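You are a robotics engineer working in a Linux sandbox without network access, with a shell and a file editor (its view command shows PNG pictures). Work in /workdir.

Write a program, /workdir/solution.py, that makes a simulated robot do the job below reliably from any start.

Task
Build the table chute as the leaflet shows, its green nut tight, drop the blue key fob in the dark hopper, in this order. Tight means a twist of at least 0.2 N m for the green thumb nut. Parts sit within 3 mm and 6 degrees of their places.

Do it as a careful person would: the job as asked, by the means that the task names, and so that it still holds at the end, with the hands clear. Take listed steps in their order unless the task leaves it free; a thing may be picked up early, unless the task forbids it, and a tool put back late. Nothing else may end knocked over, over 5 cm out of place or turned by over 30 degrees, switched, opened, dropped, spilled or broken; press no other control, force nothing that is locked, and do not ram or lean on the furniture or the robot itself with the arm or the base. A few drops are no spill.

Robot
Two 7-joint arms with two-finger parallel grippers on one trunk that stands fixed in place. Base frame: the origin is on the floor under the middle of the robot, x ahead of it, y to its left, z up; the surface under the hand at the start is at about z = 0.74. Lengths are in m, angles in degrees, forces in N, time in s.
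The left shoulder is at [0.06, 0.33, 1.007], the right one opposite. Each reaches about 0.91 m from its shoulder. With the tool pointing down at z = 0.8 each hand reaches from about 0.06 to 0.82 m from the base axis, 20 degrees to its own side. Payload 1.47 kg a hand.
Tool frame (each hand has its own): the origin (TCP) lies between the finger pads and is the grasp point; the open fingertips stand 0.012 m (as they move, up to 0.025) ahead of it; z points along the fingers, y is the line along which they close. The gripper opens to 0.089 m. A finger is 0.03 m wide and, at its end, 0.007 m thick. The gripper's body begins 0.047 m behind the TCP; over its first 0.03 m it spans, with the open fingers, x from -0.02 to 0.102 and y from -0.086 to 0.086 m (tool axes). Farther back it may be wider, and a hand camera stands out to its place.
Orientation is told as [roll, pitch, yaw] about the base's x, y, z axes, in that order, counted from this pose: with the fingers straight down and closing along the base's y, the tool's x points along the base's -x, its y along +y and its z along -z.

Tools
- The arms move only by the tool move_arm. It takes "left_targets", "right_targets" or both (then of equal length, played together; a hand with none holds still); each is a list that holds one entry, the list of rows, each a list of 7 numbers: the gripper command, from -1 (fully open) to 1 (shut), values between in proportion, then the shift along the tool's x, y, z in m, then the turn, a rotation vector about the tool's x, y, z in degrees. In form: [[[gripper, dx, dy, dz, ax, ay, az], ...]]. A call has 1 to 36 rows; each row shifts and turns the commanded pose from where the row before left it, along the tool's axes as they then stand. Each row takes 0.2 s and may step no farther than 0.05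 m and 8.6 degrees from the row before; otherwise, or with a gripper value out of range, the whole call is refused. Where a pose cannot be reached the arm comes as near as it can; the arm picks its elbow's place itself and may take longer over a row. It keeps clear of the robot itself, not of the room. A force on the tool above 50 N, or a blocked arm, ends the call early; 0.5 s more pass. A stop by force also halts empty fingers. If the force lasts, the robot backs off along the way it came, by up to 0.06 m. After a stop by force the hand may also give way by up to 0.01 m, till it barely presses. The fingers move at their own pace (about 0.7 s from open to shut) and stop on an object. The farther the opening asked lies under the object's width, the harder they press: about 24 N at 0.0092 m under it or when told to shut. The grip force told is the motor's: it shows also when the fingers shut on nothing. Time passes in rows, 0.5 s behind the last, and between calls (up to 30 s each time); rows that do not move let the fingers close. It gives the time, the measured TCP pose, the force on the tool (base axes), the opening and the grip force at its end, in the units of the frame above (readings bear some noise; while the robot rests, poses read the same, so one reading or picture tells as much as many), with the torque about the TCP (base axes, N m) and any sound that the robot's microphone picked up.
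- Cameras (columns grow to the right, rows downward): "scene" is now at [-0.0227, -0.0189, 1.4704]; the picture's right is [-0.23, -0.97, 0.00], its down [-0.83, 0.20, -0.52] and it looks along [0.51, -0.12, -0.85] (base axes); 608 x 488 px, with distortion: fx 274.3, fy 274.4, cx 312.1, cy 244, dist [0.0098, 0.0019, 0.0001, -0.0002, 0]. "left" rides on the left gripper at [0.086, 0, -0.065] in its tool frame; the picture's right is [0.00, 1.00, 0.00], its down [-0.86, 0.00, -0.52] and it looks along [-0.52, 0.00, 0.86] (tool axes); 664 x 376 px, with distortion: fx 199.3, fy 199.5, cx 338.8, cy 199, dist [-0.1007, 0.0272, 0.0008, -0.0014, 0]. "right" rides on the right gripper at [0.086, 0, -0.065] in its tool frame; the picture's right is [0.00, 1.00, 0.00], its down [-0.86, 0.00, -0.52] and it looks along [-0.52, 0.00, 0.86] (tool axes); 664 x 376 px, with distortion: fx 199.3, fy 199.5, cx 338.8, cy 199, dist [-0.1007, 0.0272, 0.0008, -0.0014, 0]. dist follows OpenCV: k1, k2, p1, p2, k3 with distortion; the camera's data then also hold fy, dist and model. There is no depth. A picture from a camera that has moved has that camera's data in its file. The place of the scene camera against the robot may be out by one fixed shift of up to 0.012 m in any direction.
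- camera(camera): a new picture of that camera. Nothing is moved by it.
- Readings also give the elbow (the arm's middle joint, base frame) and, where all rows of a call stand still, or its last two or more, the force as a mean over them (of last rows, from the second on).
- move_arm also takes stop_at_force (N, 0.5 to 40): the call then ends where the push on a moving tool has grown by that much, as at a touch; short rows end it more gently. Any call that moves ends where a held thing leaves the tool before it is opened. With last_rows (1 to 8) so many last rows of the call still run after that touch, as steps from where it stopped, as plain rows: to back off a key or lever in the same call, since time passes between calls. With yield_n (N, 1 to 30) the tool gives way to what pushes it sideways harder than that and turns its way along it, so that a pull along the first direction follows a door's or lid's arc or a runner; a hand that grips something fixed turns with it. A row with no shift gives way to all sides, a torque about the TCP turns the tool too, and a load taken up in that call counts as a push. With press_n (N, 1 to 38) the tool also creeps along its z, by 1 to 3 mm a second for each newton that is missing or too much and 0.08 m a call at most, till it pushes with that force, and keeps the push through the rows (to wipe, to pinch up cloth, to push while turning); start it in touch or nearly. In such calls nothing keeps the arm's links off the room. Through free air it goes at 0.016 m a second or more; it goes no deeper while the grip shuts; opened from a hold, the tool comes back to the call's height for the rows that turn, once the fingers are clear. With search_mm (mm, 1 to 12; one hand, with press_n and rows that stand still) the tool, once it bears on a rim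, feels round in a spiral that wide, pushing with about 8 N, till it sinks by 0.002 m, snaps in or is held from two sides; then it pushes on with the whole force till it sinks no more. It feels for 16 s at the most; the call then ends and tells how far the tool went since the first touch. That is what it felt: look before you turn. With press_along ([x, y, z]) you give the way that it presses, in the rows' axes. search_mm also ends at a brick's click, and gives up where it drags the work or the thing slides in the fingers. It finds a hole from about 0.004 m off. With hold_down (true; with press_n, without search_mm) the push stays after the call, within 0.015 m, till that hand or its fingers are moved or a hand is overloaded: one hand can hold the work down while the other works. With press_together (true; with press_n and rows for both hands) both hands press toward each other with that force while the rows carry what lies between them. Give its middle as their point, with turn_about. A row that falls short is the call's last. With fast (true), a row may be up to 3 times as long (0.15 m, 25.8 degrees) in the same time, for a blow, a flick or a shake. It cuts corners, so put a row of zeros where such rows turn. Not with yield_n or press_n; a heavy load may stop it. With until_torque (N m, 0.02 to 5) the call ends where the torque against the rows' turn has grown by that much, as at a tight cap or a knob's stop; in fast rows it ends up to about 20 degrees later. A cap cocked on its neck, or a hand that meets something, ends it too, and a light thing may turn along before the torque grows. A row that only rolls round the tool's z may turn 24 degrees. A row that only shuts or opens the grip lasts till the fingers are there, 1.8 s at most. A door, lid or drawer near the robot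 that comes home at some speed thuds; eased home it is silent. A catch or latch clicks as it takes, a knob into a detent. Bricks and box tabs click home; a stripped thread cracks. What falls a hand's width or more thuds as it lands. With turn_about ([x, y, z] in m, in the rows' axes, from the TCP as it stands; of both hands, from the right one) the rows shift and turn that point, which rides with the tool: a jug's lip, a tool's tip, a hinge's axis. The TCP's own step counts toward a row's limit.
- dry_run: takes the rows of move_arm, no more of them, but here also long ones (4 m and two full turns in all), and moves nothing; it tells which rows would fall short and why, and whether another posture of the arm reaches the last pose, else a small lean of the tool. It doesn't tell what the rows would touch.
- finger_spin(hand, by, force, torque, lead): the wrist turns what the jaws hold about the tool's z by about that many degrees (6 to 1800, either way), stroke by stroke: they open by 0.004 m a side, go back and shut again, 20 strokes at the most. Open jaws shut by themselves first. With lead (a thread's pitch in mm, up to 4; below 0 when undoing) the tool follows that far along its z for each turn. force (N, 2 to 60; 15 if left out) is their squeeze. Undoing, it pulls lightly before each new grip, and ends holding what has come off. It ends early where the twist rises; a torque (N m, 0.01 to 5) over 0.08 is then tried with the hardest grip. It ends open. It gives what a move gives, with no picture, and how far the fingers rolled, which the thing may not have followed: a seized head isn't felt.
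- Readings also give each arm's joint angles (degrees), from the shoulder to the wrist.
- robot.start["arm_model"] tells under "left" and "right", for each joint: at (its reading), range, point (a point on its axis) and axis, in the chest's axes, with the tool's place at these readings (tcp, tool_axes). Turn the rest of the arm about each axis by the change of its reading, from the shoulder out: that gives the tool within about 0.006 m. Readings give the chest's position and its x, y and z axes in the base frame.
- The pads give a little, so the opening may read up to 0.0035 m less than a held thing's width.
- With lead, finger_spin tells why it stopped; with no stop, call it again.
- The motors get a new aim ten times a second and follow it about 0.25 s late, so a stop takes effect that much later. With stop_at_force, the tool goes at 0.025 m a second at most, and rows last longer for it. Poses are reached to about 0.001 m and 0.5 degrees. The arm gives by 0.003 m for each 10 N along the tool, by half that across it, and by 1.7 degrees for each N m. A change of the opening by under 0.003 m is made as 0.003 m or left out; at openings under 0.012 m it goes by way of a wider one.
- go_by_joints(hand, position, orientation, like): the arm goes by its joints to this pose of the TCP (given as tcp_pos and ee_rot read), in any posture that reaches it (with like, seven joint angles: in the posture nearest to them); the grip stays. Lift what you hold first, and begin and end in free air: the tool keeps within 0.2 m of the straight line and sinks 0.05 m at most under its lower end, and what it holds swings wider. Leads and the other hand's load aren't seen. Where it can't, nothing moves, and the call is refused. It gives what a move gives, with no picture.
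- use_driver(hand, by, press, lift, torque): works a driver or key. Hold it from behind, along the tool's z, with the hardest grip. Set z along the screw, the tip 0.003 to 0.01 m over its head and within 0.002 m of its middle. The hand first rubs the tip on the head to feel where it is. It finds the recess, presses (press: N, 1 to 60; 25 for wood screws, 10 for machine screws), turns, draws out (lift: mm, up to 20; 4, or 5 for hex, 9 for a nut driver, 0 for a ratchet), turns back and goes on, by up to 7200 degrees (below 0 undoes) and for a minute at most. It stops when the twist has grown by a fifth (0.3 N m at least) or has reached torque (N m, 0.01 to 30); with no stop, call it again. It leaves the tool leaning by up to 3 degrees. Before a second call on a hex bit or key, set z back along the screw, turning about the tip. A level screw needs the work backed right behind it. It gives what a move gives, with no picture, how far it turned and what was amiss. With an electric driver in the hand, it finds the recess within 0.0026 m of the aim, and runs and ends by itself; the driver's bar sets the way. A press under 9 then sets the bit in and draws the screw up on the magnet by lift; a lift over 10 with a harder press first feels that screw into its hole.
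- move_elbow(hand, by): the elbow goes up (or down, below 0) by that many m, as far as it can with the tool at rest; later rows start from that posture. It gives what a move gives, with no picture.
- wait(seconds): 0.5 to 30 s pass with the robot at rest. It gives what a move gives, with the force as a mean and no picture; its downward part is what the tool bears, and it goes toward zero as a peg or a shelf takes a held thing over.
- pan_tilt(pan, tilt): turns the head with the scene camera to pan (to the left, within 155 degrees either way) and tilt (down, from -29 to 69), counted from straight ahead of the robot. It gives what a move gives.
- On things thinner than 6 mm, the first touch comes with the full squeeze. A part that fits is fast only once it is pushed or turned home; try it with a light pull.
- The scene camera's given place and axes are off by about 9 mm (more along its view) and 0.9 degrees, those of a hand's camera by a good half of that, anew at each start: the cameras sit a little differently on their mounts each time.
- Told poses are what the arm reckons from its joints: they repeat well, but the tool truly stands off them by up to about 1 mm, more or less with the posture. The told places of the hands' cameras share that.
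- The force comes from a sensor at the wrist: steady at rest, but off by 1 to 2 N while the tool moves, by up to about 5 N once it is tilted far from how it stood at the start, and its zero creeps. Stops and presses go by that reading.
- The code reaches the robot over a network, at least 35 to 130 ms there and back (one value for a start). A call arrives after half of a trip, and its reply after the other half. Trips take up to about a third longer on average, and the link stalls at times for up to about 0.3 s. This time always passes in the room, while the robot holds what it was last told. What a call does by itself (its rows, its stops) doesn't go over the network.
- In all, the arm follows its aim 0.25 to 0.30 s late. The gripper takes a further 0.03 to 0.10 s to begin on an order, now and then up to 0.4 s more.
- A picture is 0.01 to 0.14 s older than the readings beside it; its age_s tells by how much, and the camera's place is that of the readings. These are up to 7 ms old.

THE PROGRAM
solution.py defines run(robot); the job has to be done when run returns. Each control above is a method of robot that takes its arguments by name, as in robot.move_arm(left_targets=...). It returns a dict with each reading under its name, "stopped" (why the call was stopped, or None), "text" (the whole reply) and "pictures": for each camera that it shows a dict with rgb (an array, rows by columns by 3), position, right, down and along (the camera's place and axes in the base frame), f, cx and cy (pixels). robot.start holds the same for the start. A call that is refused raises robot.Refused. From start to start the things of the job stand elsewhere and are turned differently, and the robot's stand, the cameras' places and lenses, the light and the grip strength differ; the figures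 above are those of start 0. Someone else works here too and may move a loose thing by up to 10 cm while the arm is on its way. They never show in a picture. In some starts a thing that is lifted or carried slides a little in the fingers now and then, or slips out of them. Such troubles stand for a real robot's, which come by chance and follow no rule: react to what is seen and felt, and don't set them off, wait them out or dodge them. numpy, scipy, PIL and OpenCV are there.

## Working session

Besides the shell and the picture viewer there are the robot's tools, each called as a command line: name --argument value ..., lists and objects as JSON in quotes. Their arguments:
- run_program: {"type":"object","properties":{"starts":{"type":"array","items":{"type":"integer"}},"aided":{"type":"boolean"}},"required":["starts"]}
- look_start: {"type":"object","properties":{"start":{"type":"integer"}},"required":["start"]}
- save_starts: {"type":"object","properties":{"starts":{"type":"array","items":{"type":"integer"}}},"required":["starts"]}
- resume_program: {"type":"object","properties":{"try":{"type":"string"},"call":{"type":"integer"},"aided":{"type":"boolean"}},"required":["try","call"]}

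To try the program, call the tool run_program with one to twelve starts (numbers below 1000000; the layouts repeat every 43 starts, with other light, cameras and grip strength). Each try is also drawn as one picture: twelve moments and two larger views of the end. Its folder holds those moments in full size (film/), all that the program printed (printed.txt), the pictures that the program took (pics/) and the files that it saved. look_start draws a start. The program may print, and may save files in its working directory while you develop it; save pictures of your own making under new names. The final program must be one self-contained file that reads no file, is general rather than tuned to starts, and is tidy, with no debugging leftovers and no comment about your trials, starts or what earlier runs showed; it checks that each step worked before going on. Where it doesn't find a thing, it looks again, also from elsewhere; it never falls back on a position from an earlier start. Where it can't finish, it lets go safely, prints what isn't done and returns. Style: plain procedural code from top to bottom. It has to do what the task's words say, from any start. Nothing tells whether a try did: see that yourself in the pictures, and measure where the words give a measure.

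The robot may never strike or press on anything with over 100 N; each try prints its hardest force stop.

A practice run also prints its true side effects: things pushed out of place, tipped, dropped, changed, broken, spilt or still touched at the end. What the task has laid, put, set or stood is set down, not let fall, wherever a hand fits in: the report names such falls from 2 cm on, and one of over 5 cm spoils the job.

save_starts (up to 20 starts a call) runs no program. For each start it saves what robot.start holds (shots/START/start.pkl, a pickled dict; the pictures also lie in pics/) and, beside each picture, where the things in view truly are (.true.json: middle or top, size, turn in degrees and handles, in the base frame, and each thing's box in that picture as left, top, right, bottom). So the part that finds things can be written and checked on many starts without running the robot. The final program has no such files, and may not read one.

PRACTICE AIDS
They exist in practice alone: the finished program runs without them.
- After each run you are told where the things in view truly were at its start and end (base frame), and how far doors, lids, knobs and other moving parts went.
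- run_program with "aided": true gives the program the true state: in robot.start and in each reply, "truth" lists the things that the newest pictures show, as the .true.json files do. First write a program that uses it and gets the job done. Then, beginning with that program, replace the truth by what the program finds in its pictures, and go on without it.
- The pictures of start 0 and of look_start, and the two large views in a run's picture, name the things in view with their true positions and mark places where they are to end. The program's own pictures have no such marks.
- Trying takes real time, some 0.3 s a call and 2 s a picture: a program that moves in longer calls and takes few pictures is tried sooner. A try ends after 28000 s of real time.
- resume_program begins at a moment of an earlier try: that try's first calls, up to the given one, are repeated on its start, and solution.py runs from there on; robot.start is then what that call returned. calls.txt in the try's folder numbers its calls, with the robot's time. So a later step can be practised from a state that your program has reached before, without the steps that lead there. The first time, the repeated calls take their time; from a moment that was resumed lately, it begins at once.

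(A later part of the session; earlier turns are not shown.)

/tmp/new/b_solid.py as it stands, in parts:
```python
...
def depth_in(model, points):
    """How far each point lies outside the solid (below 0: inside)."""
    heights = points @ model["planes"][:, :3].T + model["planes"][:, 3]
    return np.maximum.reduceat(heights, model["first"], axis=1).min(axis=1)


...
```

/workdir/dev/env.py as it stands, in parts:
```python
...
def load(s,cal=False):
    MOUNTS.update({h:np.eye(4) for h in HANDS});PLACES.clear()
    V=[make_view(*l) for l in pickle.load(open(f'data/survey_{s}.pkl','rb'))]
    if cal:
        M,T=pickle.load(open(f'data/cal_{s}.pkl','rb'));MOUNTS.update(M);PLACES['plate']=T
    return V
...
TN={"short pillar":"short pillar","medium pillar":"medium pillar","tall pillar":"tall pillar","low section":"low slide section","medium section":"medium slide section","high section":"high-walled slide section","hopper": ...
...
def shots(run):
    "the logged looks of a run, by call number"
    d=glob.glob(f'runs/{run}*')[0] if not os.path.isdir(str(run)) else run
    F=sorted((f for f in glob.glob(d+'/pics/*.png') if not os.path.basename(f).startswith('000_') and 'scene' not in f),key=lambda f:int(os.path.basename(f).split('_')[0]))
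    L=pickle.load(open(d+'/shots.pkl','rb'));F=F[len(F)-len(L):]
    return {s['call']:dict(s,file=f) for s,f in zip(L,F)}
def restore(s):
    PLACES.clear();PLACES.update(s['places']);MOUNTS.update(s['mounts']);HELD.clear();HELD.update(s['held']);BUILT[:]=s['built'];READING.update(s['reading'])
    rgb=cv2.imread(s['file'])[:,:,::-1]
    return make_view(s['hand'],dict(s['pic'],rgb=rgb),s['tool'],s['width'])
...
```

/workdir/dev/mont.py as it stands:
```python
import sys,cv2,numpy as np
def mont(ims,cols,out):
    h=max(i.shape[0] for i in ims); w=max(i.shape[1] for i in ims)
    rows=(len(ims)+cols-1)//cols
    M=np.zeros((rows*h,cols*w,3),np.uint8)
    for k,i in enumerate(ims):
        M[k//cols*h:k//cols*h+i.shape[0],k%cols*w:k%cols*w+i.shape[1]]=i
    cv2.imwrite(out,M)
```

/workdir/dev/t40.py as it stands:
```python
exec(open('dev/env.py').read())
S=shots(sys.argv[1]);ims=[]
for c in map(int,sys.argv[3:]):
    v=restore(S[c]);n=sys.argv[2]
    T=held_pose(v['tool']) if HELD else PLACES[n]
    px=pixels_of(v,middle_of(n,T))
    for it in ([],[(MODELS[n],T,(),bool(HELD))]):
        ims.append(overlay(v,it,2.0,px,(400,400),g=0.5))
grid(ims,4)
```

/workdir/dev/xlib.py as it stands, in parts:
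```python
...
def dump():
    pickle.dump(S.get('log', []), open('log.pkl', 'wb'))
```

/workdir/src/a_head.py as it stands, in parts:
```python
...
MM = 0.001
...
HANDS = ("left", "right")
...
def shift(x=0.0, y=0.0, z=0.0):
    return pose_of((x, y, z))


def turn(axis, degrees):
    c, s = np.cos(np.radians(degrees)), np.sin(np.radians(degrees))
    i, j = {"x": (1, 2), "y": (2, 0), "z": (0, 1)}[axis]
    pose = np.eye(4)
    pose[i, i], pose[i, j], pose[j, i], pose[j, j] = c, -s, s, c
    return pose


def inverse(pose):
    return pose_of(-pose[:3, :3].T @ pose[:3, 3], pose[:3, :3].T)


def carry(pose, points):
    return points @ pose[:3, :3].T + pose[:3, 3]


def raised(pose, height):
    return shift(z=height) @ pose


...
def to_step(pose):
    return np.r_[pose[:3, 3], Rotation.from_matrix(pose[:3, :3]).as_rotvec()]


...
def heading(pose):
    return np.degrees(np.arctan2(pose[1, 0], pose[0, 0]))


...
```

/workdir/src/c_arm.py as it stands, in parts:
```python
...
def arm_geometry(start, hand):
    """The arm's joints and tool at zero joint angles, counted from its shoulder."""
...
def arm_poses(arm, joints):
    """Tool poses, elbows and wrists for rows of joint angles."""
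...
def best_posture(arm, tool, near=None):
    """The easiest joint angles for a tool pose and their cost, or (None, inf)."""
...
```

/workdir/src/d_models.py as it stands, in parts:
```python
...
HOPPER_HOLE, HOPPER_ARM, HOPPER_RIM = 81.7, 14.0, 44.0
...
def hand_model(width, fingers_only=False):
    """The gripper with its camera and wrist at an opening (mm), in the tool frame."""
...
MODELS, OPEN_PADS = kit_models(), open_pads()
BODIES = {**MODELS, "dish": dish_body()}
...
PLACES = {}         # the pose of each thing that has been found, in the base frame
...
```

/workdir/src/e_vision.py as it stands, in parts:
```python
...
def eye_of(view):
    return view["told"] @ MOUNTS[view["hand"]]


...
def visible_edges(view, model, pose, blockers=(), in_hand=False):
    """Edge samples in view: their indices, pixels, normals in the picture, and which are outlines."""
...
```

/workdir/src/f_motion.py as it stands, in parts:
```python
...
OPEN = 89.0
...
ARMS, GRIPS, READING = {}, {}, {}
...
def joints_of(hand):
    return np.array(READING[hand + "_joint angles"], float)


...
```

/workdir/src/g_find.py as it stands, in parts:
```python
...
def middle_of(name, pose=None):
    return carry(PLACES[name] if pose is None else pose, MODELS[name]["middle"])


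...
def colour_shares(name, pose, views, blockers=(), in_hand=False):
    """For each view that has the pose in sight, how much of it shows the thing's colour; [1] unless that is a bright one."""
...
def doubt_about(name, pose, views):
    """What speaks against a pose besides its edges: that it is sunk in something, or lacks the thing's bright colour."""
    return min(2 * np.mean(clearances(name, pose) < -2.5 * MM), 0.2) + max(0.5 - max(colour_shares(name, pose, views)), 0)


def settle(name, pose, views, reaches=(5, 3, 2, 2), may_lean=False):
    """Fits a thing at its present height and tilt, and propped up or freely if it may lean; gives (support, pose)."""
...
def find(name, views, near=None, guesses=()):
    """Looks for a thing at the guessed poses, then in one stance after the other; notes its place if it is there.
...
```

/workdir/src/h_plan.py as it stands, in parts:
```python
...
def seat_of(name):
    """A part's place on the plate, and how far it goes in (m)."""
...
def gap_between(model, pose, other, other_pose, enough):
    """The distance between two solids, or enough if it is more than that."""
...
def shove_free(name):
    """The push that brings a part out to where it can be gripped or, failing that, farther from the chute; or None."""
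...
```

View /workdir/view/a.png

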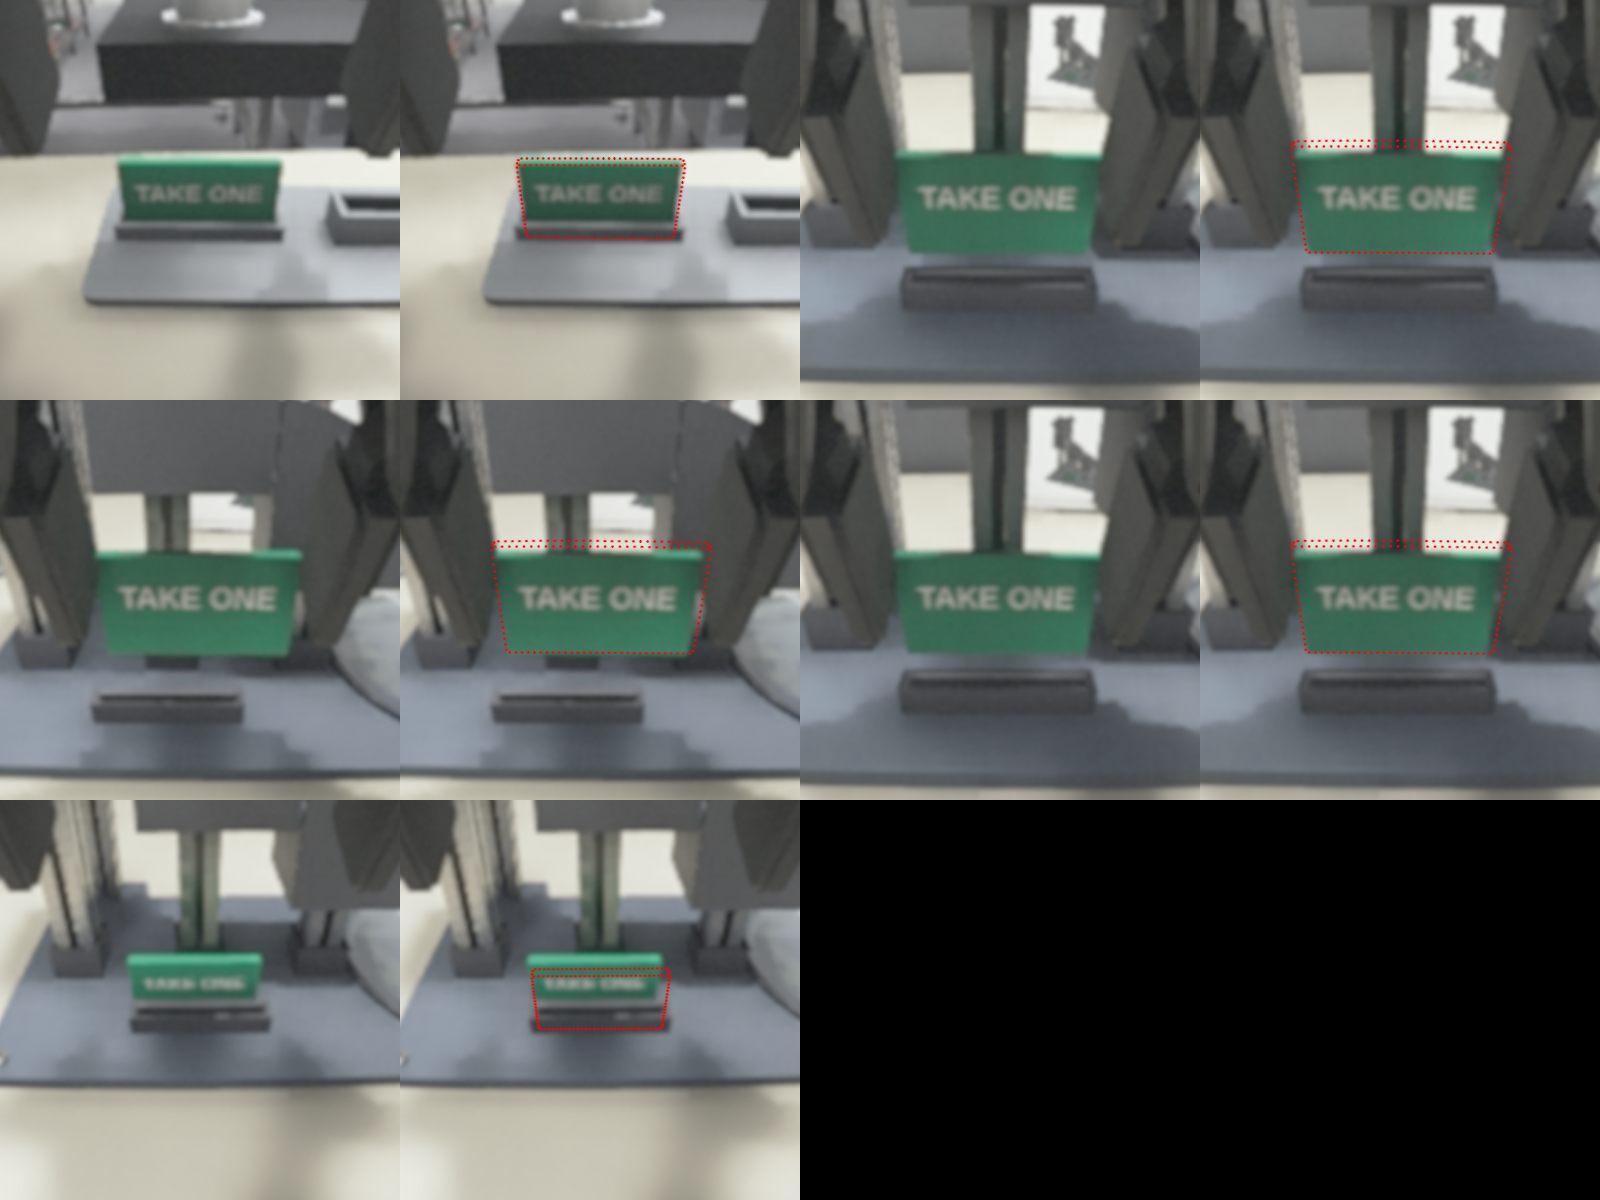

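```bash
cd /workdir && grep -n "\.look" runs/032_start1013/dev.txt | awk '$2>=505 && $2<=540 {printf "%s ",$2}'; grep "\.look" runs/032_start1013/dev.txt | awk '$1>=505 && $1<=540 {printf "%s ",$1}'; python3 dev/t40.py 032_start1013 guard 509 518 521 523 525 527
```

```text
509 518 521 523 525 527 530 532 534 536 539 509 518 521 523 525 527 530 532 534 536 539 
```

View /workdir/view/a.png

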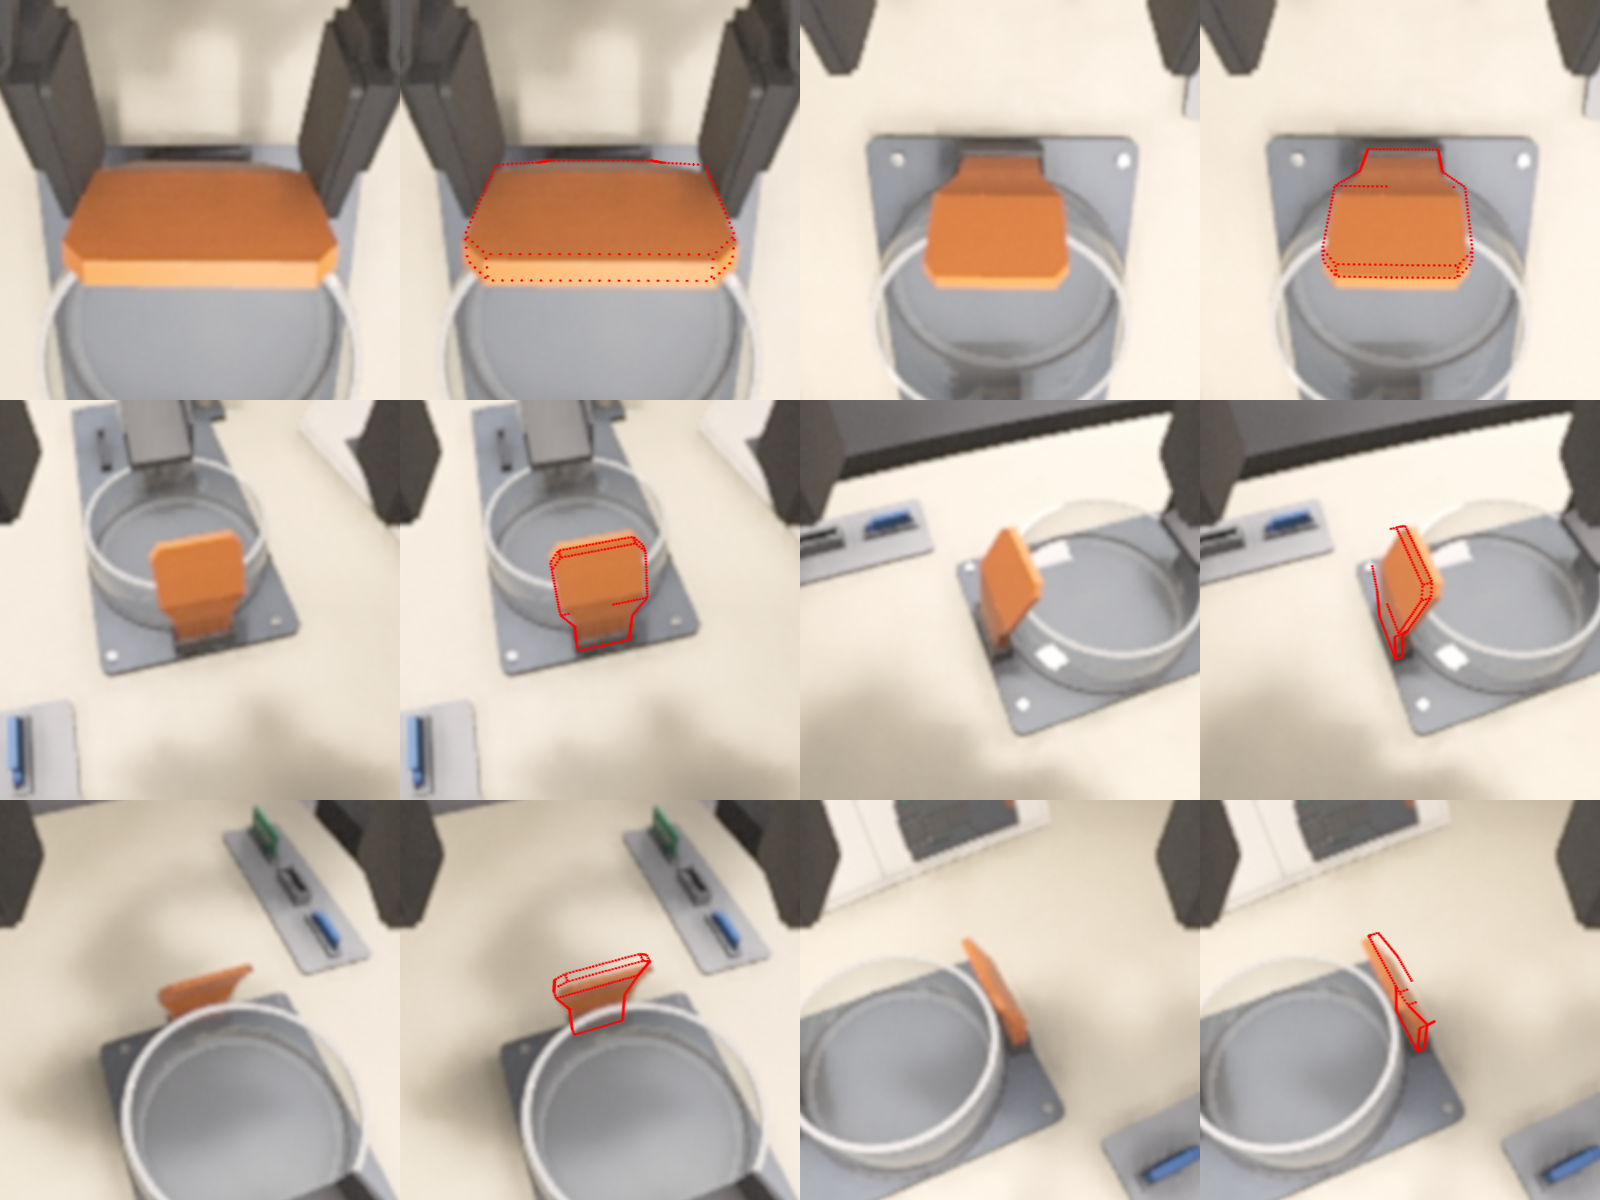

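```bash
cd /workdir && ls runs/032_start1013 && cat > /tmp/t2.py <<'E'
exec(open('dev/env.py').read())
for d in sorted(glob.glob('runs/02[2-5]*')):
    try: L=pickle.load(open(d+'/shots.pkl','rb'))
    except: continue
    o=None;s2=None
    for s in L:
        if 'guard' in s['built']:
            for t in s['truth'] or []:
                if isinstance(t,dict) and t.get('name')==TN['guard'] and 'centre' in t: o=t;P=s['places']['plate']
    if o:
        home=P@seat_of('guard')[0]
        print(d[5:],(carry(inverse(home),np.array(o['centre']))-MODELS['guard']['middle']).round(4)*1000,'tilt',o['tilt'],'yaw',o['yaw'],'%.1f'%heading(P))
E
python3 /tmp/t2.py
```

```text
calls.txt
dev.txt
film
film.png
pics
printed.txt
shots.pkl
solution.py
022_start55 [ 0.5 -0.  -0.2] tilt 0 yaw 180.0 -0.1
022_start56 [-0.1  0.  -0.2] tilt 0 yaw -180.0 -0.1
022_start57 [ 0.4 -0.6 -0.2] tilt 0 yaw -180.0 -0.1
022_start58 [ 0.6 -0.8 -0.2] tilt 0 yaw -180.0 -0.1
022_start59 [-0.7  0.3 -0.2] tilt 0 yaw 180.0 0.0
022_start60 [ 1.  -0.7 -0.2] tilt 0 yaw -180.0 -0.2
022_start61 [ 0.   2.1 -0.2] tilt 3 yaw -180.0 0.1
022_start62 [ 0.4 -0.4 -0.2] tilt 0 yaw 179.0 0.1
022_start63 [ 2.4 -1.3 -0.2] tilt 0 yaw 180.0 -0.3
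022_start64 [ 0.7  1.1 -0.2] tilt 3 yaw -180.0 -0.1
022_start65 [-0.1  2.1 -0.2] tilt 3 yaw -180.0 0.1
022_start66 [-0.6  1.5 -0.2] tilt 3 yaw -180.0 0.1
023_start68 [-1.   1.6 -0.2] tilt 3 yaw -180.0 0.1
023_start69 [-0.5  0.2 -0.2] tilt 0 yaw -179.0 -0.1
023_start70 [-0.4 -0.2 -0.2] tilt 0 yaw -180.0 0.1
023_start71 [-0.5  2.2 -0.2] tilt 3 yaw -180.0 0.0
023_start72 [ 0.2  0.6 -0.2] tilt 2 yaw -180.0 -0.1
023_start73 [-0.   0.4 -0.2] tilt 3 yaw -180.0 0.0
023_start74 [-0.  -0.7 -0.2] tilt 0 yaw 180.0 -0.1
023_start75 [-0.9 -0.4 -0.2] tilt 0 yaw 179.0 0.2
023_start76 [ 0.4 -0.2 -0.2] tilt 0 yaw 180.0 0.0
023_start77 [ 0.   2.6 -0.2] tilt 3 yaw 180.0 0.0
023_start78 [ 0.5  0.9 -0.2] tilt 3 yaw -180.0 -0.0
024_start110 [-1.4  2.1 -0.2] tilt 3 yaw -180.0 0.1
024_start67 [ 0.  -0.3 -0.2] tilt 0 yaw 180.0 -0.1
024_start79 [-0.6  2.  -0.2] tilt 3 yaw 180.0 0.0
024_start80 [-0.7  1.5 -0.2] tilt 3 yaw -180.0 0.1
024_start81 [-0.4  2.6 -0.2] tilt 3 yaw -180.0 0.2
024_start82 [-0.4  0.4 -0.2] tilt 0 yaw 180.0 0.0
024_start83 [-0.7 -0.5 -0.2] tilt 0 yaw 180.0 0.1
024_start84 [ 0.7  2.2 -0.2] tilt 3 yaw 180.0 -0.1
024_start85 [-0.1  2.  -0.2] tilt 3 yaw -180.0 -0.0
025_start100 [-0.2 -0.6 -0.2] tilt 0 yaw 180.0 -0.0
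025_start104 [-0.2 -0.3 -0.2] tilt 0 yaw -180.0 -0.1
025_start108 [-0.2  1.  -0.2] tilt 3 yaw -180.0 -0.1
025_start117 [-0.8  2.7 -0.2] tilt 3 yaw -180.0 0.1
025_start86 [ 0.9 -0.3 -0.2] tilt 0 yaw 180.0 -0.1
025_start88 [-0.8  2.1 -0.2] tilt 3 yaw 180.0 0.1
025_start91 [ 0.9  1.  -0.2] tilt 3 yaw -180.0 -0.2
```

```bash
cd /workdir && cat > /tmp/t3.py <<'E'
exec(open('dev/env.py').read())
S=shots('032_start1013')
V={c:restore(S[c]) for c in (518,521,523,525,527,530,532,534,536)}
restore(S[518]);home=PLACES['guard']
def show(tag,b,p):
    print(tag,'%.2f'%b,'mid',(carry(inverse(home),middle_of('guard',p))-MODELS['guard']['middle'])*1000,'foot',(inverse(home)@p)[:3,3]*1000,'rot',to_step(inverse(home)@p)[3:]*57.3)
for cs in ((518,),(518,521,523,525,527),(530,532,534,536)):
    vs=[V[c] for c in cs]
    show(cs,*settle('guard',home,vs,(4,3,2)))
    lean=home@shift(z=0.008)@turn('x',-3.3)@shift(z=-0.008)
    show(' from lean',*settle('guard',lean,vs,(4,3,2)))
    b,p=settle('guard',home,vs,may_lean=True);show(' may lean',b,p);print('   doubt',doubt_about('guard',p,vs),colour_shares('guard',p,vs))
E
python3 /tmp/t3.py
```

```text
(518,) 0.59 mid [ 0.729  2.897 -4.09 ] foot [ 0.797  2.677 -4.05 ] rot [-0.279  0.005  0.498]
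 from lean 0.87 mid [ 0.905  3.436 -1.142] foot [ 1.197 -0.077 -0.36 ] rot [-4.488 -0.475 -0.461]
 may lean 0.46 mid [ 0.668  0.125 -0.   ] foot [ 0.799  0.126 -0.   ] rot [-0.     0.     0.914]
   doubt 0.0 [np.float32(1.0)]
(518, 521, 523, 525, 527) 0.44 mid [ 0.374  3.402 -2.455] foot [ 0.186  4.885 -2.698] rot [1.879 0.625 2.352]
 from lean 0.73 mid [ 0.628  3.749 -1.126] foot [ 0.71   0.45  -0.401] rot [-4.214 -0.077  0.122]
 may lean 0.39 mid [ 0.188  0.944 -0.001] foot [ 0.667  0.958 -0.001] rot [-0.     0.001  3.359]
   doubt 0.0 [np.float32(1.0), np.float32(1.0), np.float32(0.9978869), np.float32(0.6723102), np.float32(0.9015283)]
(530, 532, 534, 536) 0.47 mid [ 0.307  4.538 -2.135] foot [ 0.093  7.518 -2.574] rot [3.76  0.307 0.248]
 from lean 0.72 mid [ 0.052  4.125 -0.535] foot [0.106 1.536 0.012] rot [-3.3   -0.008  0.288]
 may lean 0.39 mid [ 0.485  0.831 -0.001] foot [ 0.467  0.831 -0.001] rot [-0.    -0.    -0.128]
   doubt 0.0 [np.float32(1.0), np.float32(1.0), np.float32(0.6536749), np.float32(0.84819126)]
```

```bash
cd /workdir && cat > /tmp/t4.py <<'E'
exec(open('dev/env.py').read())
S=shots('032_start1013')
for c,s in S.items():
    if c<330 or 'hopper' not in s['places']: continue
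    v=restore(s);home=PLACES['hopper']
    if len(visible_edges(v,MODELS['hopper'],home)[0])<80: continue
    o=[]
    for yaw in (0,5):
        piv=shift(0,HOPPER_HOLE*MM,0)
        b,p=settle('hopper',home@piv@turn('z',yaw)@inverse(piv),[v],(3,2,2));o.append('%.2f %.1f'%(b,heading(p)))
    print(c,s['hand'],o,'dist %.2f'%np.linalg.norm(eye_of(v)[:3,3]-home[:3,3]))
E
python3 /tmp/t4.py; awk '$1>=804' runs/032_start1013/dev.txt | grep -v "in_the_way\|next_move" | cut -c1-200 | head -50
```

```text
337 left ['0.59 -89.8', '0.41 -88.0'] dist 0.25
395 right ['0.44 -90.0', '0.22 -84.3'] dist 0.17
494 right ['0.68 -89.9', '0.40 -87.7'] dist 0.23
541 right ['0.74 -91.0', '0.74 -90.9'] dist 0.53
549 left ['0.65 -90.1', '0.65 -90.1'] dist 0.31
551 left ['0.64 -89.8', '0.43 -87.4'] dist 0.32
553 left ['0.60 -89.9', '0.31 -87.0'] dist 0.25
555 left ['0.54 -90.2', '0.32 -88.6'] dist 0.23
587 left ['0.56 -90.0', '0.55 -89.8'] dist 0.25
589 left ['0.61 -89.9', '0.33 -86.9'] dist 0.25
591 left ['0.59 -90.3', '0.35 -86.6'] dist 0.23
593 left ['0.39 -90.1', '0.25 -89.7'] dist 0.21
597 left ['0.62 -90.2', '0.26 -86.1'] dist 0.28
601 left ['0.42 -90.3', '0.42 -90.2'] dist 0.30
603 left ['0.00 -90.1', '0.00 -85.1'] dist 0.13
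644 left ['0.65 -89.9', '0.43 -88.7'] dist 0.23
646 left ['0.57 -89.9', '0.51 -88.8'] dist 0.25
648 left ['0.69 -90.3', '0.30 -87.7'] dist 0.20
650 left ['0.56 -90.2', '0.16 -86.3'] dist 0.16
654 left ['0.71 -90.9', '0.71 -90.9'] dist 0.23
660 left ['0.71 -90.0', '0.34 -87.6'] dist 0.20
662 left ['0.70 -90.0', '0.16 -86.3'] dist 0.15
689 right ['0.00 -90.1', '0.06 -84.9'] dist 0.10
788 left ['0.32 -90.6', '0.65 -85.2'] dist 0.20
790 left ['0.20 -88.8', '0.60 -85.2'] dist 0.19
 804 1700.1    .move_arm r 1   [351.3 206.6 868. ] F [-0.4 -0.6  0.5]  w0.0   
 805 1731.7    !REFUSED go_by_joints it found no way there; nothing moved
 806 1731.7    !REFUSED go_by_joints it found no way there; nothing moved
 807 1731.7    !REFUSED go_by_joints it found no way there; nothing moved
 808 1731.7    !REFUSED go_by_joints it found no way there; nothing moved
 808 1731.7  = shove again  
 808 1731.7  shove  <SHOVE sign right c2.9 tilt 45 by [-10.  -17.3   0. ]>
 809 1731.7    .move_arm r 1   [351.4 206.6 868.2] F [-0.2 -0.6  0.4]  w0.0   
 810 1762.8    !REFUSED go_by_joints it found no way there; nothing moved
 811 1762.8    !REFUSED go_by_joints it found no way there; nothing moved
 812 1762.8    !REFUSED go_by_joints it found no way there; nothing moved
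 813 1762.8    !REFUSED go_by_joints it found no way there; nothing moved
 813 1762.8  = shove again  
 813 1762.8  shove  <SHOVE sign right c2.9 tilt 45 by [-10.  -17.3   0. ]>
 814 1762.8    .move_arm r 1   [351.4 206.6 868.2] F [-0.2 -0.5  0.5]  w0.0   
 815 1793.9    !REFUSED go_by_joints it found no way there; nothing moved
 816 1793.9    !REFUSED go_by_joints it found no way there; nothing moved
 817 1793.9    !REFUSED go_by_joints it found no way there; nothing moved
 818 1793.9    !REFUSED go_by_joints it found no way there; nothing moved
 818 1793.9  = shove again  
 818 1793.9  = park False  cpu1
```

```bash
cd /workdir && awk '$1>=660 && $1<=692' runs/032_start1013/dev.txt | grep -v "\.look" | cut -c1-150; awk '$1>=730 && $1<=790' runs/032_start1013/dev.txt | grep -v "\.look" | cut -c1-150
```

```text
 661 1389.3    .go_by_joints l   dt2.5 dq84 off1 [ 450.2  225.2 1039.9] F [-0.5  0.1 -0.6]  w88.8   
 663 1391.8    .move_arm l 1   [ 450.5  225.1 1040. ] F [-0.5 -0.1 -0.5]  w88.8   
 664 1392.6    .move_arm l 2   [ 451.2  225.  1079.7] F [-0.5 -0.1 -0.5]  w88.8   
 665 1393.7    .go_by_joints l   dt1.2 dq22 off3 [466.  389.8 950.8] F [-0.9 -0.1 -0.8]  w88.8   
 667 1394.9    .go_by_joints l   dt2.5 dq82 off8 [509.6 421.8 950.2] F [-0.6 -0.1 -0.7]  w88.8   
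 669 1397.4    .go_by_joints l   dt2.5 dq82 off4 [478.3 468.4 949.8] F [-0.6 -0.1 -0.5]  w88.8   
 671 1399.9    .go_by_joints l   dt2.5 dq86 off3 [431.7 440.7 950. ] F [-0.5  0.  -0.7]  w88.8   
 672 1402.4    = find_again False  cpu8
 673 1402.4        .go_by_joints l   dt10.2 dq34 off0 [ 269.9  550.5 1130.3] F [-1.1  0.  -0.8]  w88.8   
 673 1412.6      = park True  
 674 1412.6      .move_arm r 1   [ 269.9 -549.8 1130.2] F [-0.6 -0.7  0.8]  w88.8   
 675 1413.4      .go_by_joints r   dt5.8 dq254 off1 [ 418.4 -193.9  959.9] F [-0.5 -0.8  0.5]  w88.8   
 677 1419.2      .go_by_joints r   dt2.6 dq82 off9 [ 499.3 -144.9  960. ] F [-0.3 -0.6  0.7]  w88.8   
 679 1421.8      .go_by_joints r   dt2.4 dq78 off5 [450.9 -57.2 960. ] F [-0.5 -0.8  0.6]  w88.8   
 681 1424.2      .go_by_joints r   dt2.7 dq86 off0 [ 366.2 -100.2  959.7] F [-0.5 -0.8  0.7]  w88.8   
 682 1426.9      = follow True  fob[ 0.   0.1 -0.  -0.  -0.   0.4] sup 0.64 
 682 1426.9      = find_again False  cpu24
 682 1426.9    = search_near False true [0 0 0] tilt None cpu25
 683 1426.9      .move_arm r 1   [366.5 -99.8 959.8] F [-0.6 -0.6  0.5]  w88.8   
 684 1452.2      .go_by_joints r   dt5.7 dq246 off2 [433.7 -99.2 959.5] F [-0.6 -0.9  0.5]  w88.8   
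 686 1457.9      .go_by_joints r   dt2.5 dq82 off3 [505.8 -36.4 960. ] F [-0.6 -0.6  0.6]  w88.8   
 688 1460.4      .go_by_joints r   dt2.5 dq78 off2 [443.5  41.  990. ] F [-0.4 -0.9  0.6]  w88.8   
 690 1462.9      .go_by_joints r   dt2.6 dq86 off4 [366.3 -15.5 960.3] F [-0.4 -0.9  0.5]  w88.8   
 691 1465.5      = find_again True  cpu11
 691 1465.5    = search_near True true [0 0 0] tilt None err [ 439.5 -141.6  791.9] tilt 4 cpu12
 691 1465.5  = search_for True  cpu126
 691 1465.5  = next_move <guard right c1.4 w58 tilt 6/10 cam 89/90 open 78/78>  cpu2
 691 1465.5  take  <guard right c1.4 w58 tilt 6/10 cam 89/90 open 78/78>
 692 1465.5    .move_arm r 1   [366.5 -15.4 960.3] F [-0.2 -0.8  0.6]  w77.9   
 730 1538.8      = follow True  fob[ 0.2  0.7 -0.  -0.  -0.   1. ] sup 0.62 
 730 1538.8        = follow True  print board[ 0.1  0.7 -0.   0.  -0.  -0. ] sup 0.75 
 730 1538.8      = find_again True  cpu2
 730 1538.8    = search_near True true [0 0 0] tilt None err [ 366.7 -198.3  742.4] tilt 90 cpu2
 730 1538.8  = search_for True  cpu2
 730 1538.8    = in_the_way None  
 730 1538.8  = next_move <sign left c27.4 w60 tilt 50/50 cam 37/90 open 80/80> TABLE [264.9 118.1 742.4]  cpu4
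 730 1538.8  take  <sign left c27.4 w60 tilt 50/50 cam 37/90 open 80/80> TABLE [264.9 118.1 742.4]
 731 1538.8      .go_by_joints r   dt8.4 dq62 off1 [ 269.2 -550.5 1130. ] F [-0.8 -0.7  0.2]  w88.8   
 731 1547.2    = park True  
 732 1547.2    .move_arm l 1   [ 270.1  550.3 1130.1] F [-0.5 -0.2 -0.6]  w79.9   
 733 1548.2    .move_arm l 4   [ 269.8  549.7 1249.7] F [-0.6  0.  -0.8]  w79.9   
 734 1549.7    .go_by_joints l   dt1.7 dq48 off3 [ 471.8  263.7 1247.9] F [-1.7 -0.3  1.4]  w79.9   
 735 1551.4    .go_by_joints l   dt1.6 dq47 off2 [ 328.  -122.4 1210.8] F [-2.1 -1.3  1. ]  w79.9   
 736 1553.0    .move_arm l 10   [ 371.4 -194.6  886.1] F [-1.6 -1.4  1.5]  w79.9   
 737 1555.6    .move_arm l 2 {'stop_at_force': 6}  [ 371.1 -194.7  846.6] F [-1.8 -1.4  1.3]  w79.9   
 738 1558.0    = follow True  sign[-0.2 -1.4 -0.   0.   0.  -0.5] sup 0.90 
 739 1558.0    .move_arm l 3 {'stop_at_force': 5}  [ 371.1 -196.4  806.9] F [-1.8 -1.2  1.3]  w79.9   
 740 1560.5    = follow True  sign[-0.2 -0.5  0.  -0.  -0.  -0.2] sup 0.86 
 741 1560.5    .move_arm l 3 {'stop_at_force': 5}  [ 370.4 -197.   766.8] F [-1.6 -1.2  1.3]  w79.9   
 742 1562.9    .move_arm l 1   [ 370.4 -197.1  766.9] F [-1.5 -1.2  1.3]  w60.1   
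 743 1564.5    .move_arm l 2 {'stop_at_force': 15}  [ 371.2 -197.   807. ] F [-1.7 -1.4  1.1]  w60.1   
 744 1566.8    .move_arm l 1   [ 371.2 -197.1  806.9] F [-1.8 -1.3  1. ]  w60.1   
 744 1567.6  = take held  
 744 1567.6  put  <sign left c27.4 w60 tilt 140/50 cam -90/90 open 80/80> TABLE [264.9 118.1 742.4]
 745 1567.6    .move_arm l 2   [ 371.9 -196.8  847.9] F [-1.7 -1.2  1.2]  w60.1   
 746 1568.9    .go_by_joints l   dt2.3 dq64 off3 [265.  140.6 866.6] F [-0.7 -0.6  1.4]  w60.1   
 747 1571.2    .move_arm l 2   [265.5 140.2 826.9] F [-0.7 -0.9  1.4]  w60.1   
 748 1572.1    .move_arm l 2 {'stop_at_force': 6}  [265.  140.1 786.6] F [-0.8 -0.8  1.3]  w60.1   
 749 1574.5    .move_arm l 1   [265.  140.1 786.7] F [-0.8 -0.9  1.4]  w60.1   
 750 1575.3    = has_slid False  held[ 0.1  0.4  0.   0.   0.  -0. ] 
 751 1575.3    .move_arm l 2 {'stop_at_force': 4}  [264.9 140.3 776.8] F [-0.6 -0.8  1.4]  w60.1   
 752 1576.9    .move_arm l 7 {'stop_at_force': 4}  [265.1 140.2 766.6] F [-0.8 -0.6  2.1]  w60.1 row 6: touch  
 753 1578.7    .move_arm l 2   [265.1 140.3 766.7] F [-0.8 -0.7  2. ]  w60.1   
 754 1579.6    .move_arm l 1   [265.1 140.3 766.6] F [-0.8 -0.6  1.5]  w79.9   
 755 1580.6    .move_arm l 3 {'stop_at_force': 8}  [264.3  78.9 817.8] F [-0.7 -0.4  1.5]  w79.9   
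 755 1584.6  = put again  
 755 1584.6    = in_the_way None  
 755 1584.6  = next_move <sign right c11.9 w60 tilt 40/50 cam 90/-0 open 80/80>  cpu6
 755 1584.6  take  <sign right c11.9 w60 tilt 40/50 cam 90/-0 open 80/80>
 756 1584.6      .move_arm l 7   [ 264.1   78.6 1057.8] F [-0.9 -0.8  1.4]  w79.9   
 757 1592.8      .go_by_joints l   dt3.0 dq110 off0 [ 269.5  549.8 1129.8] F [-0.5  0.1 -0.8]  w79.9   
 757 1595.8    = park True  
 758 1595.8    .move_arm r 1   [ 270.4 -550.1 1130.3] F [-0.2 -0.9  0.7]  w79.5   
 759 1596.7    .go_by_joints r   dt3.2 dq118 off3 [ 215.3   31.4 1172.3] F [-0.2 -0.5  0.9]  w79.5   
 760 1599.9    .move_arm r 10   [264.9 145.7 887.3] F [-0.6 -0.7  0.8]  w79.5   
 761 1602.5    .move_arm r 2 {'stop_at_force': 6}  [264.6 146.1 847.2] F [-0.4 -0.7  1.1]  w79.5   
 762 1604.9    = follow True  sign[-0.4  1.  -0.   0.   0.   0.4] sup 0.75 
 763 1604.9    .move_arm r 3 {'stop_at_force': 5}  [264.9 146.5 807.6] F [-0.4 -0.8  1.1]  w79.5   
 764 1607.3    = follow True  sign[-0.1 -1.  -0.   0.  -0.  -0.1] sup 0.77 
 765 1607.3    .move_arm r 3 {'stop_at_force': 5}  [264.4 146.  767.1] F [-0.3 -0.8  0.7]  w79.5   
 766 1609.8    .move_arm r 1   [264.4 146.1 767.4] F [-0.5 -0.8  0.9]  w60.1   
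 767 1611.5    .move_arm r 2 {'stop_at_force': 15}  [264.3 145.5 807.1] F [-0.3 -0.8  0.8]  w60.1   
 768 1613.9    .move_arm r 1   [264.4 145.5 807. ] F [-0.3 -0.8  0.7]  w60.1   
 768 1614.7  = take held  
 768 1614.7  put  <sign right c11.9 w60 tilt 50/50 cam 90/-0 open 80/80>
 769 1614.7    .move_arm r 2   [264.5 145.6 847.5] F [-0.6 -0.9  0.7]  w60.1   
 770 1615.9    .go_by_joints r   dt3.7 dq132 off2 [336.7  97.1 904. ] F [-0.4 -0.8  0.9]  w60.1   
 771 1619.6    .move_arm r 3   [367.5  97.1 838.5] F [-0.3 -0.9  0.8]  w60.1   
 772 1620.8    .move_arm r 2 {'stop_at_force': 6}  [367.5  96.4 799. ] F [-0.6 -0.9  0.7]  w60.1   
 773 1623.2    .move_arm r 1   [367.6  96.4 799.1] F [-0.6 -1.   0.6]  w60.1   
 774 1623.9    = has_slid True  
 775 1623.9    .move_arm r 2   [367.5  96.6 839.5] F [-0.4 -0.6  0.5]  w60.1   
 776 1625.5    = has_slid True  held[-2.9 -0.3  4.4  0.   0.7 -0. ] 
 776 1625.5    = goal_for_held <sign right c4.6 w60 tilt 49/49 cam 90/-0 open 80/80>  
 777 1625.5    .move_arm r 3   [336.4  96.6 905.6] F [-0.3 -1.   0.6]  w60.1   
 778 1627.6    .go_by_joints r   dt1.0 dq12 off1 [335.5  96.6 910.1] F [-0.1 -1.1  0.5]  w60.1   
 779 1628.6    .move_arm r 3   [366.2  96.3 844.5] F [-0.5 -1.   0.6]  w0.0 row 3: the held thing left the tool  
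 780 1630.0    .move_arm r 1   [366.1  96.2 844.4] F [-0.5 -1.   0.6]  w0.0   
 780 1630.8  = put lost  cpu2
 780 1630.8  search_for  sign
 781 1630.8        .move_arm r 11   [ 336.4   96.8 1230.4] F [-0.1 -0.8  0.8]  w0.0   
 782 1633.8        .go_by_joints r   dt1.7 dq47 off1 [ 466.  -313.  1234.6] F [ 0.2 -1.4  0.7]  w0.0   
 783 1635.5        .go_by_joints r   dt2.4 dq42 off0 [ 271.  -550.1 1250.1] F [-0.1 -0.7  0.4]  w0.0   
 784 1637.9        .move_arm r 3   [ 269.5 -550.5 1170.8] F [-0.4 -0.7  0.5]  w0.0   
 785 1639.9        .move_arm r 2 {'stop_at_force': 6}  [ 270.3 -550.  1130. ] F [-0.3 -1.1  0.4]  w0.0   
 785 1642.2      = park True  
 786 1642.2      .move_arm l 1   [ 270.4  549.9 1130.2] F [-0.6  0.2 -0.6]  w88.8   
 787 1643.2      .go_by_joints l   dt2.0 dq62 off2 [ 362.6  164.8 1049.6] F [-0.4  0.1 -0.7]  w88.8   
 789 1645.2      .go_by_joints l   dt2.6 dq82 off2 [ 435.8  105.  1049.7] F [-0.4  0.  -0.6]  w88.8   
```

```bash
cd /workdir && sed -n '730,790p' runs/032_start1013/calls.txt | cut -c1-260 | grep -n "go_by" | head -20; cat > /tmp/t5.py <<'E'
exec(open('dev/env.py').read())
S=shots('032_start1013');st=pickle.load(open('shots/%d/start.pkl'%(1013%43),'rb'))
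for h in HANDS: ARMS[h]=arm_geometry(st,h)
def seg(a,b,n):
    P=a+np.linspace(0,1,20)[:,None]*(b-a);d=depth_in(BODIES[n],carry(inverse(PLACES[n]),P));return '%.0f@%.2f'%(d.min()*1000,d.argmin()/19)
for c,s in S.items():
    if not 655<c<795: continue
    restore(s);h=s['hand'];q=joints_of(h);T,E,W=arm_poses(ARMS[h],q)
    print(c,h,q,'elbow',(E[0]*1000).round(),'wrist',(W[0]*1000).round(),'fore',seg(W[0],E[0],'hopper'),'upper',seg(E[0],ARMS[h]['shoulder'],'hopper'),'hand %.0f'%(1000*gap_between(hand_model(s['width']),s['tool'],BODIES['hopper'],PLACES['hopper'],0.2)))
print(PLACES['hopper'][:3,3])
E
python3 /tmp/t5.py
```

```text
1:730 1547.2 s go_by_joints
4:733 1551.4 s go_by_joints
5:734 1553.0 s go_by_joints
16:745 1571.2 s go_by_joints
27:756 1595.8 s go_by_joints
29:758 1599.9 s go_by_joints
40:769 1619.6 s go_by_joints
48:777 1628.6 s go_by_joints
52:781 1635.5 s go_by_joints
53:782 1637.9 s go_by_joints
57:786 1645.2 s go_by_joints
59:788 1647.8 s go_by_joints
61:790 1650.2 s go_by_joints
656 left [  5.4  -5.5  -0.5 125.9   0.1  59.6  60.3] elbow [  84.  328. 1304.] wrist [ 417.  299. 1197.] fore 191@0.00 upper 143@0.53 hand 21
660 left [ 21.8  -5.3  -9.5 110.8  -0.8  74.3 -22.1] elbow [  86.  329. 1304.] wrist [ 429.  254. 1286.] fore 280@0.00 upper 142@0.53 hand 22
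662 left [   9.5  -14.5    4.8  120.     1.4   74.6 -106. ] elbow [  37.  329. 1304.] wrist [ 377.  244. 1287.] fore 281@0.00 upper 151@1.00 hand 22
666 left [  -1.1  -10.    -7.   130.4   -1.2   59.8 -103.7] elbow [  60.  336. 1305.] wrist [ 392.  381. 1198.] fore 192@0.00 upper 148@0.53 hand 56
668 left [ 25.8  -1.2 -37.  120.9  -0.9  60.1 -22.1] elbow [ 106.  343. 1301.] wrist [ 435.  407. 1197.] fore 191@0.00 upper 133@0.58 hand 70
670 left [-18.9  -4.3   0.5 124.7   0.   59.7  60.5] elbow [  89.  339. 1303.] wrist [ 406.  445. 1197.] fore 190@0.00 upper 139@0.58 hand 200
672 left [-23.8 -14.7   6.9 135.2   1.8  59.3 145.6] elbow [  41.  315. 1304.] wrist [ 359.  416. 1196.] fore 190@0.00 upper 151@1.00 hand 110
676 right [ 21.9 -16.1  -0.9 134.9  -0.5  61.1 122.3] elbow [  32. -342. 1303.] wrist [ 347. -221. 1206.] fore 205@0.05 upper 234@0.26 hand 200
678 right [ -0.6   2.   23.7 116.   -0.8  62.2  39.7] elbow [ 118. -310. 1298.] wrist [ 430. -175. 1207.] fore 201@0.00 upper 196@0.37 hand 95
680 right [  5.1   2.1  30.2 116.   -1.4  62.2 -37.9] elbow [ 113. -299. 1298.] wrist [ 389. -101. 1207.] fore 201@0.00 upper 199@0.37 hand 46
682 right [  28.2  -16.3    8.1  134.8    2.5   61.3 -124. ] elbow [  28. -339. 1303.] wrist [ 304. -143. 1207.] fore 201@0.00 upper 235@0.21 hand 65
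685 right [ 17.3  -5.2  14.  123.8   1.3  61.4 121.7] elbow [  79. -311. 1303.] wrist [ 369. -137. 1207.] fore 201@0.00 upper 210@0.32 hand 114
687 right [ 28.5  12.7   5.2 102.3  -1.1  65.2  40.2] elbow [ 159. -271. 1281.] wrist [ 444.  -80. 1207.] fore 201@0.00 upper 177@0.37 hand 25
689 right [ 32.   11.6  13.3  99.1  -2.9  69.5 -37.6] elbow [ 146. -262. 1284.] wrist [ 390.  -14. 1237.] fore 231@0.00 upper 184@0.37 hand 27
691 right [  29.    -5.6   16.2  124.1    1.8   61.2 -124.2] elbow [  72. -307. 1304.] wrist [ 312.  -69. 1207.] fore 201@0.00 upper 214@0.32 hand 20
694 right [ 24.2  -6.9  -0.8 134.5   6.8  50.3 -70.1] elbow [  76. -324. 1304.] wrist [ 368. -197. 1157.] fore 182@0.21 upper 212@0.32 hand 137
696 right [ 24.5  -3.   -0.9 138.1  10.1  42.3 -73.1] elbow [  94. -315. 1302.] wrist [ 366. -196. 1114.] fore 168@0.32 upper 203@0.32 hand 135
703 right [ 23.9  -2.7  -1.3 139.4  14.   40.1 -77.9] elbow [  96. -315. 1302.] wrist [ 365. -203. 1106.] fore 171@0.32 upper 203@0.32 hand 142
712 right [ 22.   -9.1  -2.  136.7  12.   49.1 -78.1] elbow [  66. -330. 1305.] wrist [ 365. -220. 1157.] fore 189@0.21 upper 218@0.32 hand 152
715 right [ -2.5 -10.8  -1.1 145.9  -1.3  65.   -1.7] elbow [  57. -331. 1305.] wrist [ 353. -349. 1117.] fore 200@0.47 upper 220@0.26 hand 200
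717 right [ -2.6  -8.   -1.2 150.7  -1.4  57.4  -1.7] elbow [  71. -332. 1305.] wrist [ 340. -349. 1079.] fore 192@0.53 upper 214@0.32 hand 200
726 right [  4.5  -6.9   7.8 125.7   1.   61.   37.6] elbow [  76. -322. 1304.] wrist [ 406. -252. 1207.] fore 226@0.26 upper 211@0.32 hand 200
728 right [ 23.5  -6.8   2.2 125.6   0.1  61.1 -38.7] elbow [  75. -321. 1304.] wrist [ 379. -175. 1207.] fore 201@0.00 upper 212@0.32 hand 103
730 right [  26.2  -25.8    1.8  142.8    1.    62.7 -121.9] elbow [ -13. -364. 1294.] wrist [ 289. -206. 1207.] fore 201@0.00 upper 258@0.11 hand 172
738 left [ 49.6  59.8  47.   69.4 -77.8 104.5 136.2] elbow [ 207.   99. 1123.] wrist [ 217. -244. 1048.] fore 94@0.68 upper 120@0.00 hand 200
740 left [ 50.5  63.1  45.   69.3 -78.7 101.6 138.2] elbow [ 208.   92. 1106.] wrist [ 218. -245. 1009.] fore 76@0.74 upper 114@0.00 hand 200
750 left [ 72.5  20.  -12.  131.9 -19.5  74.5 163.1] elbow [ 115.  192. 1265.] wrist [ 243.   -2. 1001.] fore 69@0.16 upper 151@1.00 hand 60
762 right [ 58.1  54.6  26.4  60.7 -27.8 109.1  -7.5] elbow [ 181.  -92. 1138.] wrist [ 255.  247. 1084.] fore 78@0.00 upper 138@0.00 hand 39
764 right [ 58.1  57.4  25.7  62.3 -28.4 104.9  -6.6] elbow [ 185.  -87. 1125.] wrist [ 256.  248. 1045.] fore 70@0.00 upper 139@0.00 hand 42
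774 right [ 49.5  24.7  19.7 125.6 -88.2  52.5 138.9] elbow [ 155. -191. 1253.] wrist [ 215.   47. 1001.] fore 76@0.05 upper 177@0.32 hand 25
776 right [ 48.3  18.7  21.  126.8 -83.1  51.9 133. ] elbow [ 139. -213. 1269.] wrist [ 212.   41. 1037.] fore 69@0.05 upper 182@0.32 hand 20
788 left [ 23.4 -26.2   4.3 128.3   1.7  77.9 119.6] elbow [ -17.  359. 1293.] wrist [ 295.  198. 1297.] fore 287@1.00 upper 151@1.00 hand 31
790 left [ 28.9  -7.9   1.9 111.8   0.1  76.3  38.5] elbow [  69.  323. 1304.] wrist [ 371.  143. 1297.] fore 291@0.00 upper 150@0.53 hand 32
794 left [ 32.   -5.6  11.6 124.2   1.1  61.4 -39.3] elbow [  74.  309. 1304.] wrist [ 320.   78. 1207.] fore 201@0.00 upper 151@1.00 hand 32
[0.44  0.163 0.962]
```

```bash
cd /workdir && cat > /tmp/t6.py <<'E'
exec(open('dev/env.py').read())
S=shots('032_start1013');st=pickle.load(open('shots/%d/start.pkl'%(1013%43),'rb'))
for h in HANDS: ARMS[h]=arm_geometry(st,h);GRIPS[h]=OPEN
V=[restore(S[c]) for c in (788,790,794,796) if c in S]
print([c for c in S if c>780])
print(find('sign',V,np.array([.366,.096,.74])),middle_of('sign'))
pickle.dump(dict(PLACES),open('/tmp/p1013.pkl','wb'))
q=joints_of('right');T,E,W=arm_poses(ARMS['right'],q);print('parked right',q,E,W)
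t=time.time();m=shove_free('sign');print(time.time()-t,m['hand'],m['tool'],m['way out'])
for dz in (0.24,0.12,0.1,0.08,0):
    q,c=best_posture(ARMS[m['hand']],raised(m['tool'],dz));T,E,W=arm_poses(ARMS[m['hand']],q);print(dz,q,c,E,W,carry(T[0],np.array([0,0,-0.29])))
E
python3 /tmp/t6.py
```

```text
[788, 790, 794, 796]
True [0.393 0.149 0.765]
parked right [-34.1 -32.4  -8.3 119.2  -4.2  92.9 108.8] [[-0.038 -0.273  1.282]] [[ 0.212 -0.501  1.377]]
96.52590203285217 right [[-0.612  0.5    0.612  0.398]
 [ 0.354  0.866 -0.354  0.193]
 [-0.707  0.    -0.707  0.784]
 [ 0.     0.     0.     1.   ]] [-0.049  0.028  0.057]
0.24 [ 53.82   39.189  32.714  65.907 -61.222  99.348 -66.   ] 2.7401762446627846 [[ 0.167 -0.136  1.206]] [[0.231 0.209 1.22 ]] [0.22  0.295 1.229]
0.12 [ 54.495  43.106  26.848  76.871 -60.402  87.33  -56.   ] 1.9812823413504388 [[ 0.177 -0.125  1.189]] [[0.241 0.21  1.108]] [0.22  0.295 1.109]
0.1 [ 53.051  45.091  28.863  77.559 -62.491  86.871 -54.   ] 1.9185336870251015 [[ 0.184 -0.123  1.181]] [[0.243 0.211 1.09 ]] [0.22  0.295 1.089]
0.08 [ 58.155  44.922  20.376  78.531 -58.199  82.182 -54.   ] 2.0472893250614064 [[ 0.172 -0.115  1.18 ]] [[0.243 0.211 1.07 ]] [0.22  0.295 1.069]
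0 [ 57.066  53.051  21.48   78.23  -62.889  78.425 -48.   ] 2.0384944222071897 [[ 0.187 -0.098  1.144]] [[0.249 0.213 0.994]] [0.22  0.295 0.989]
```

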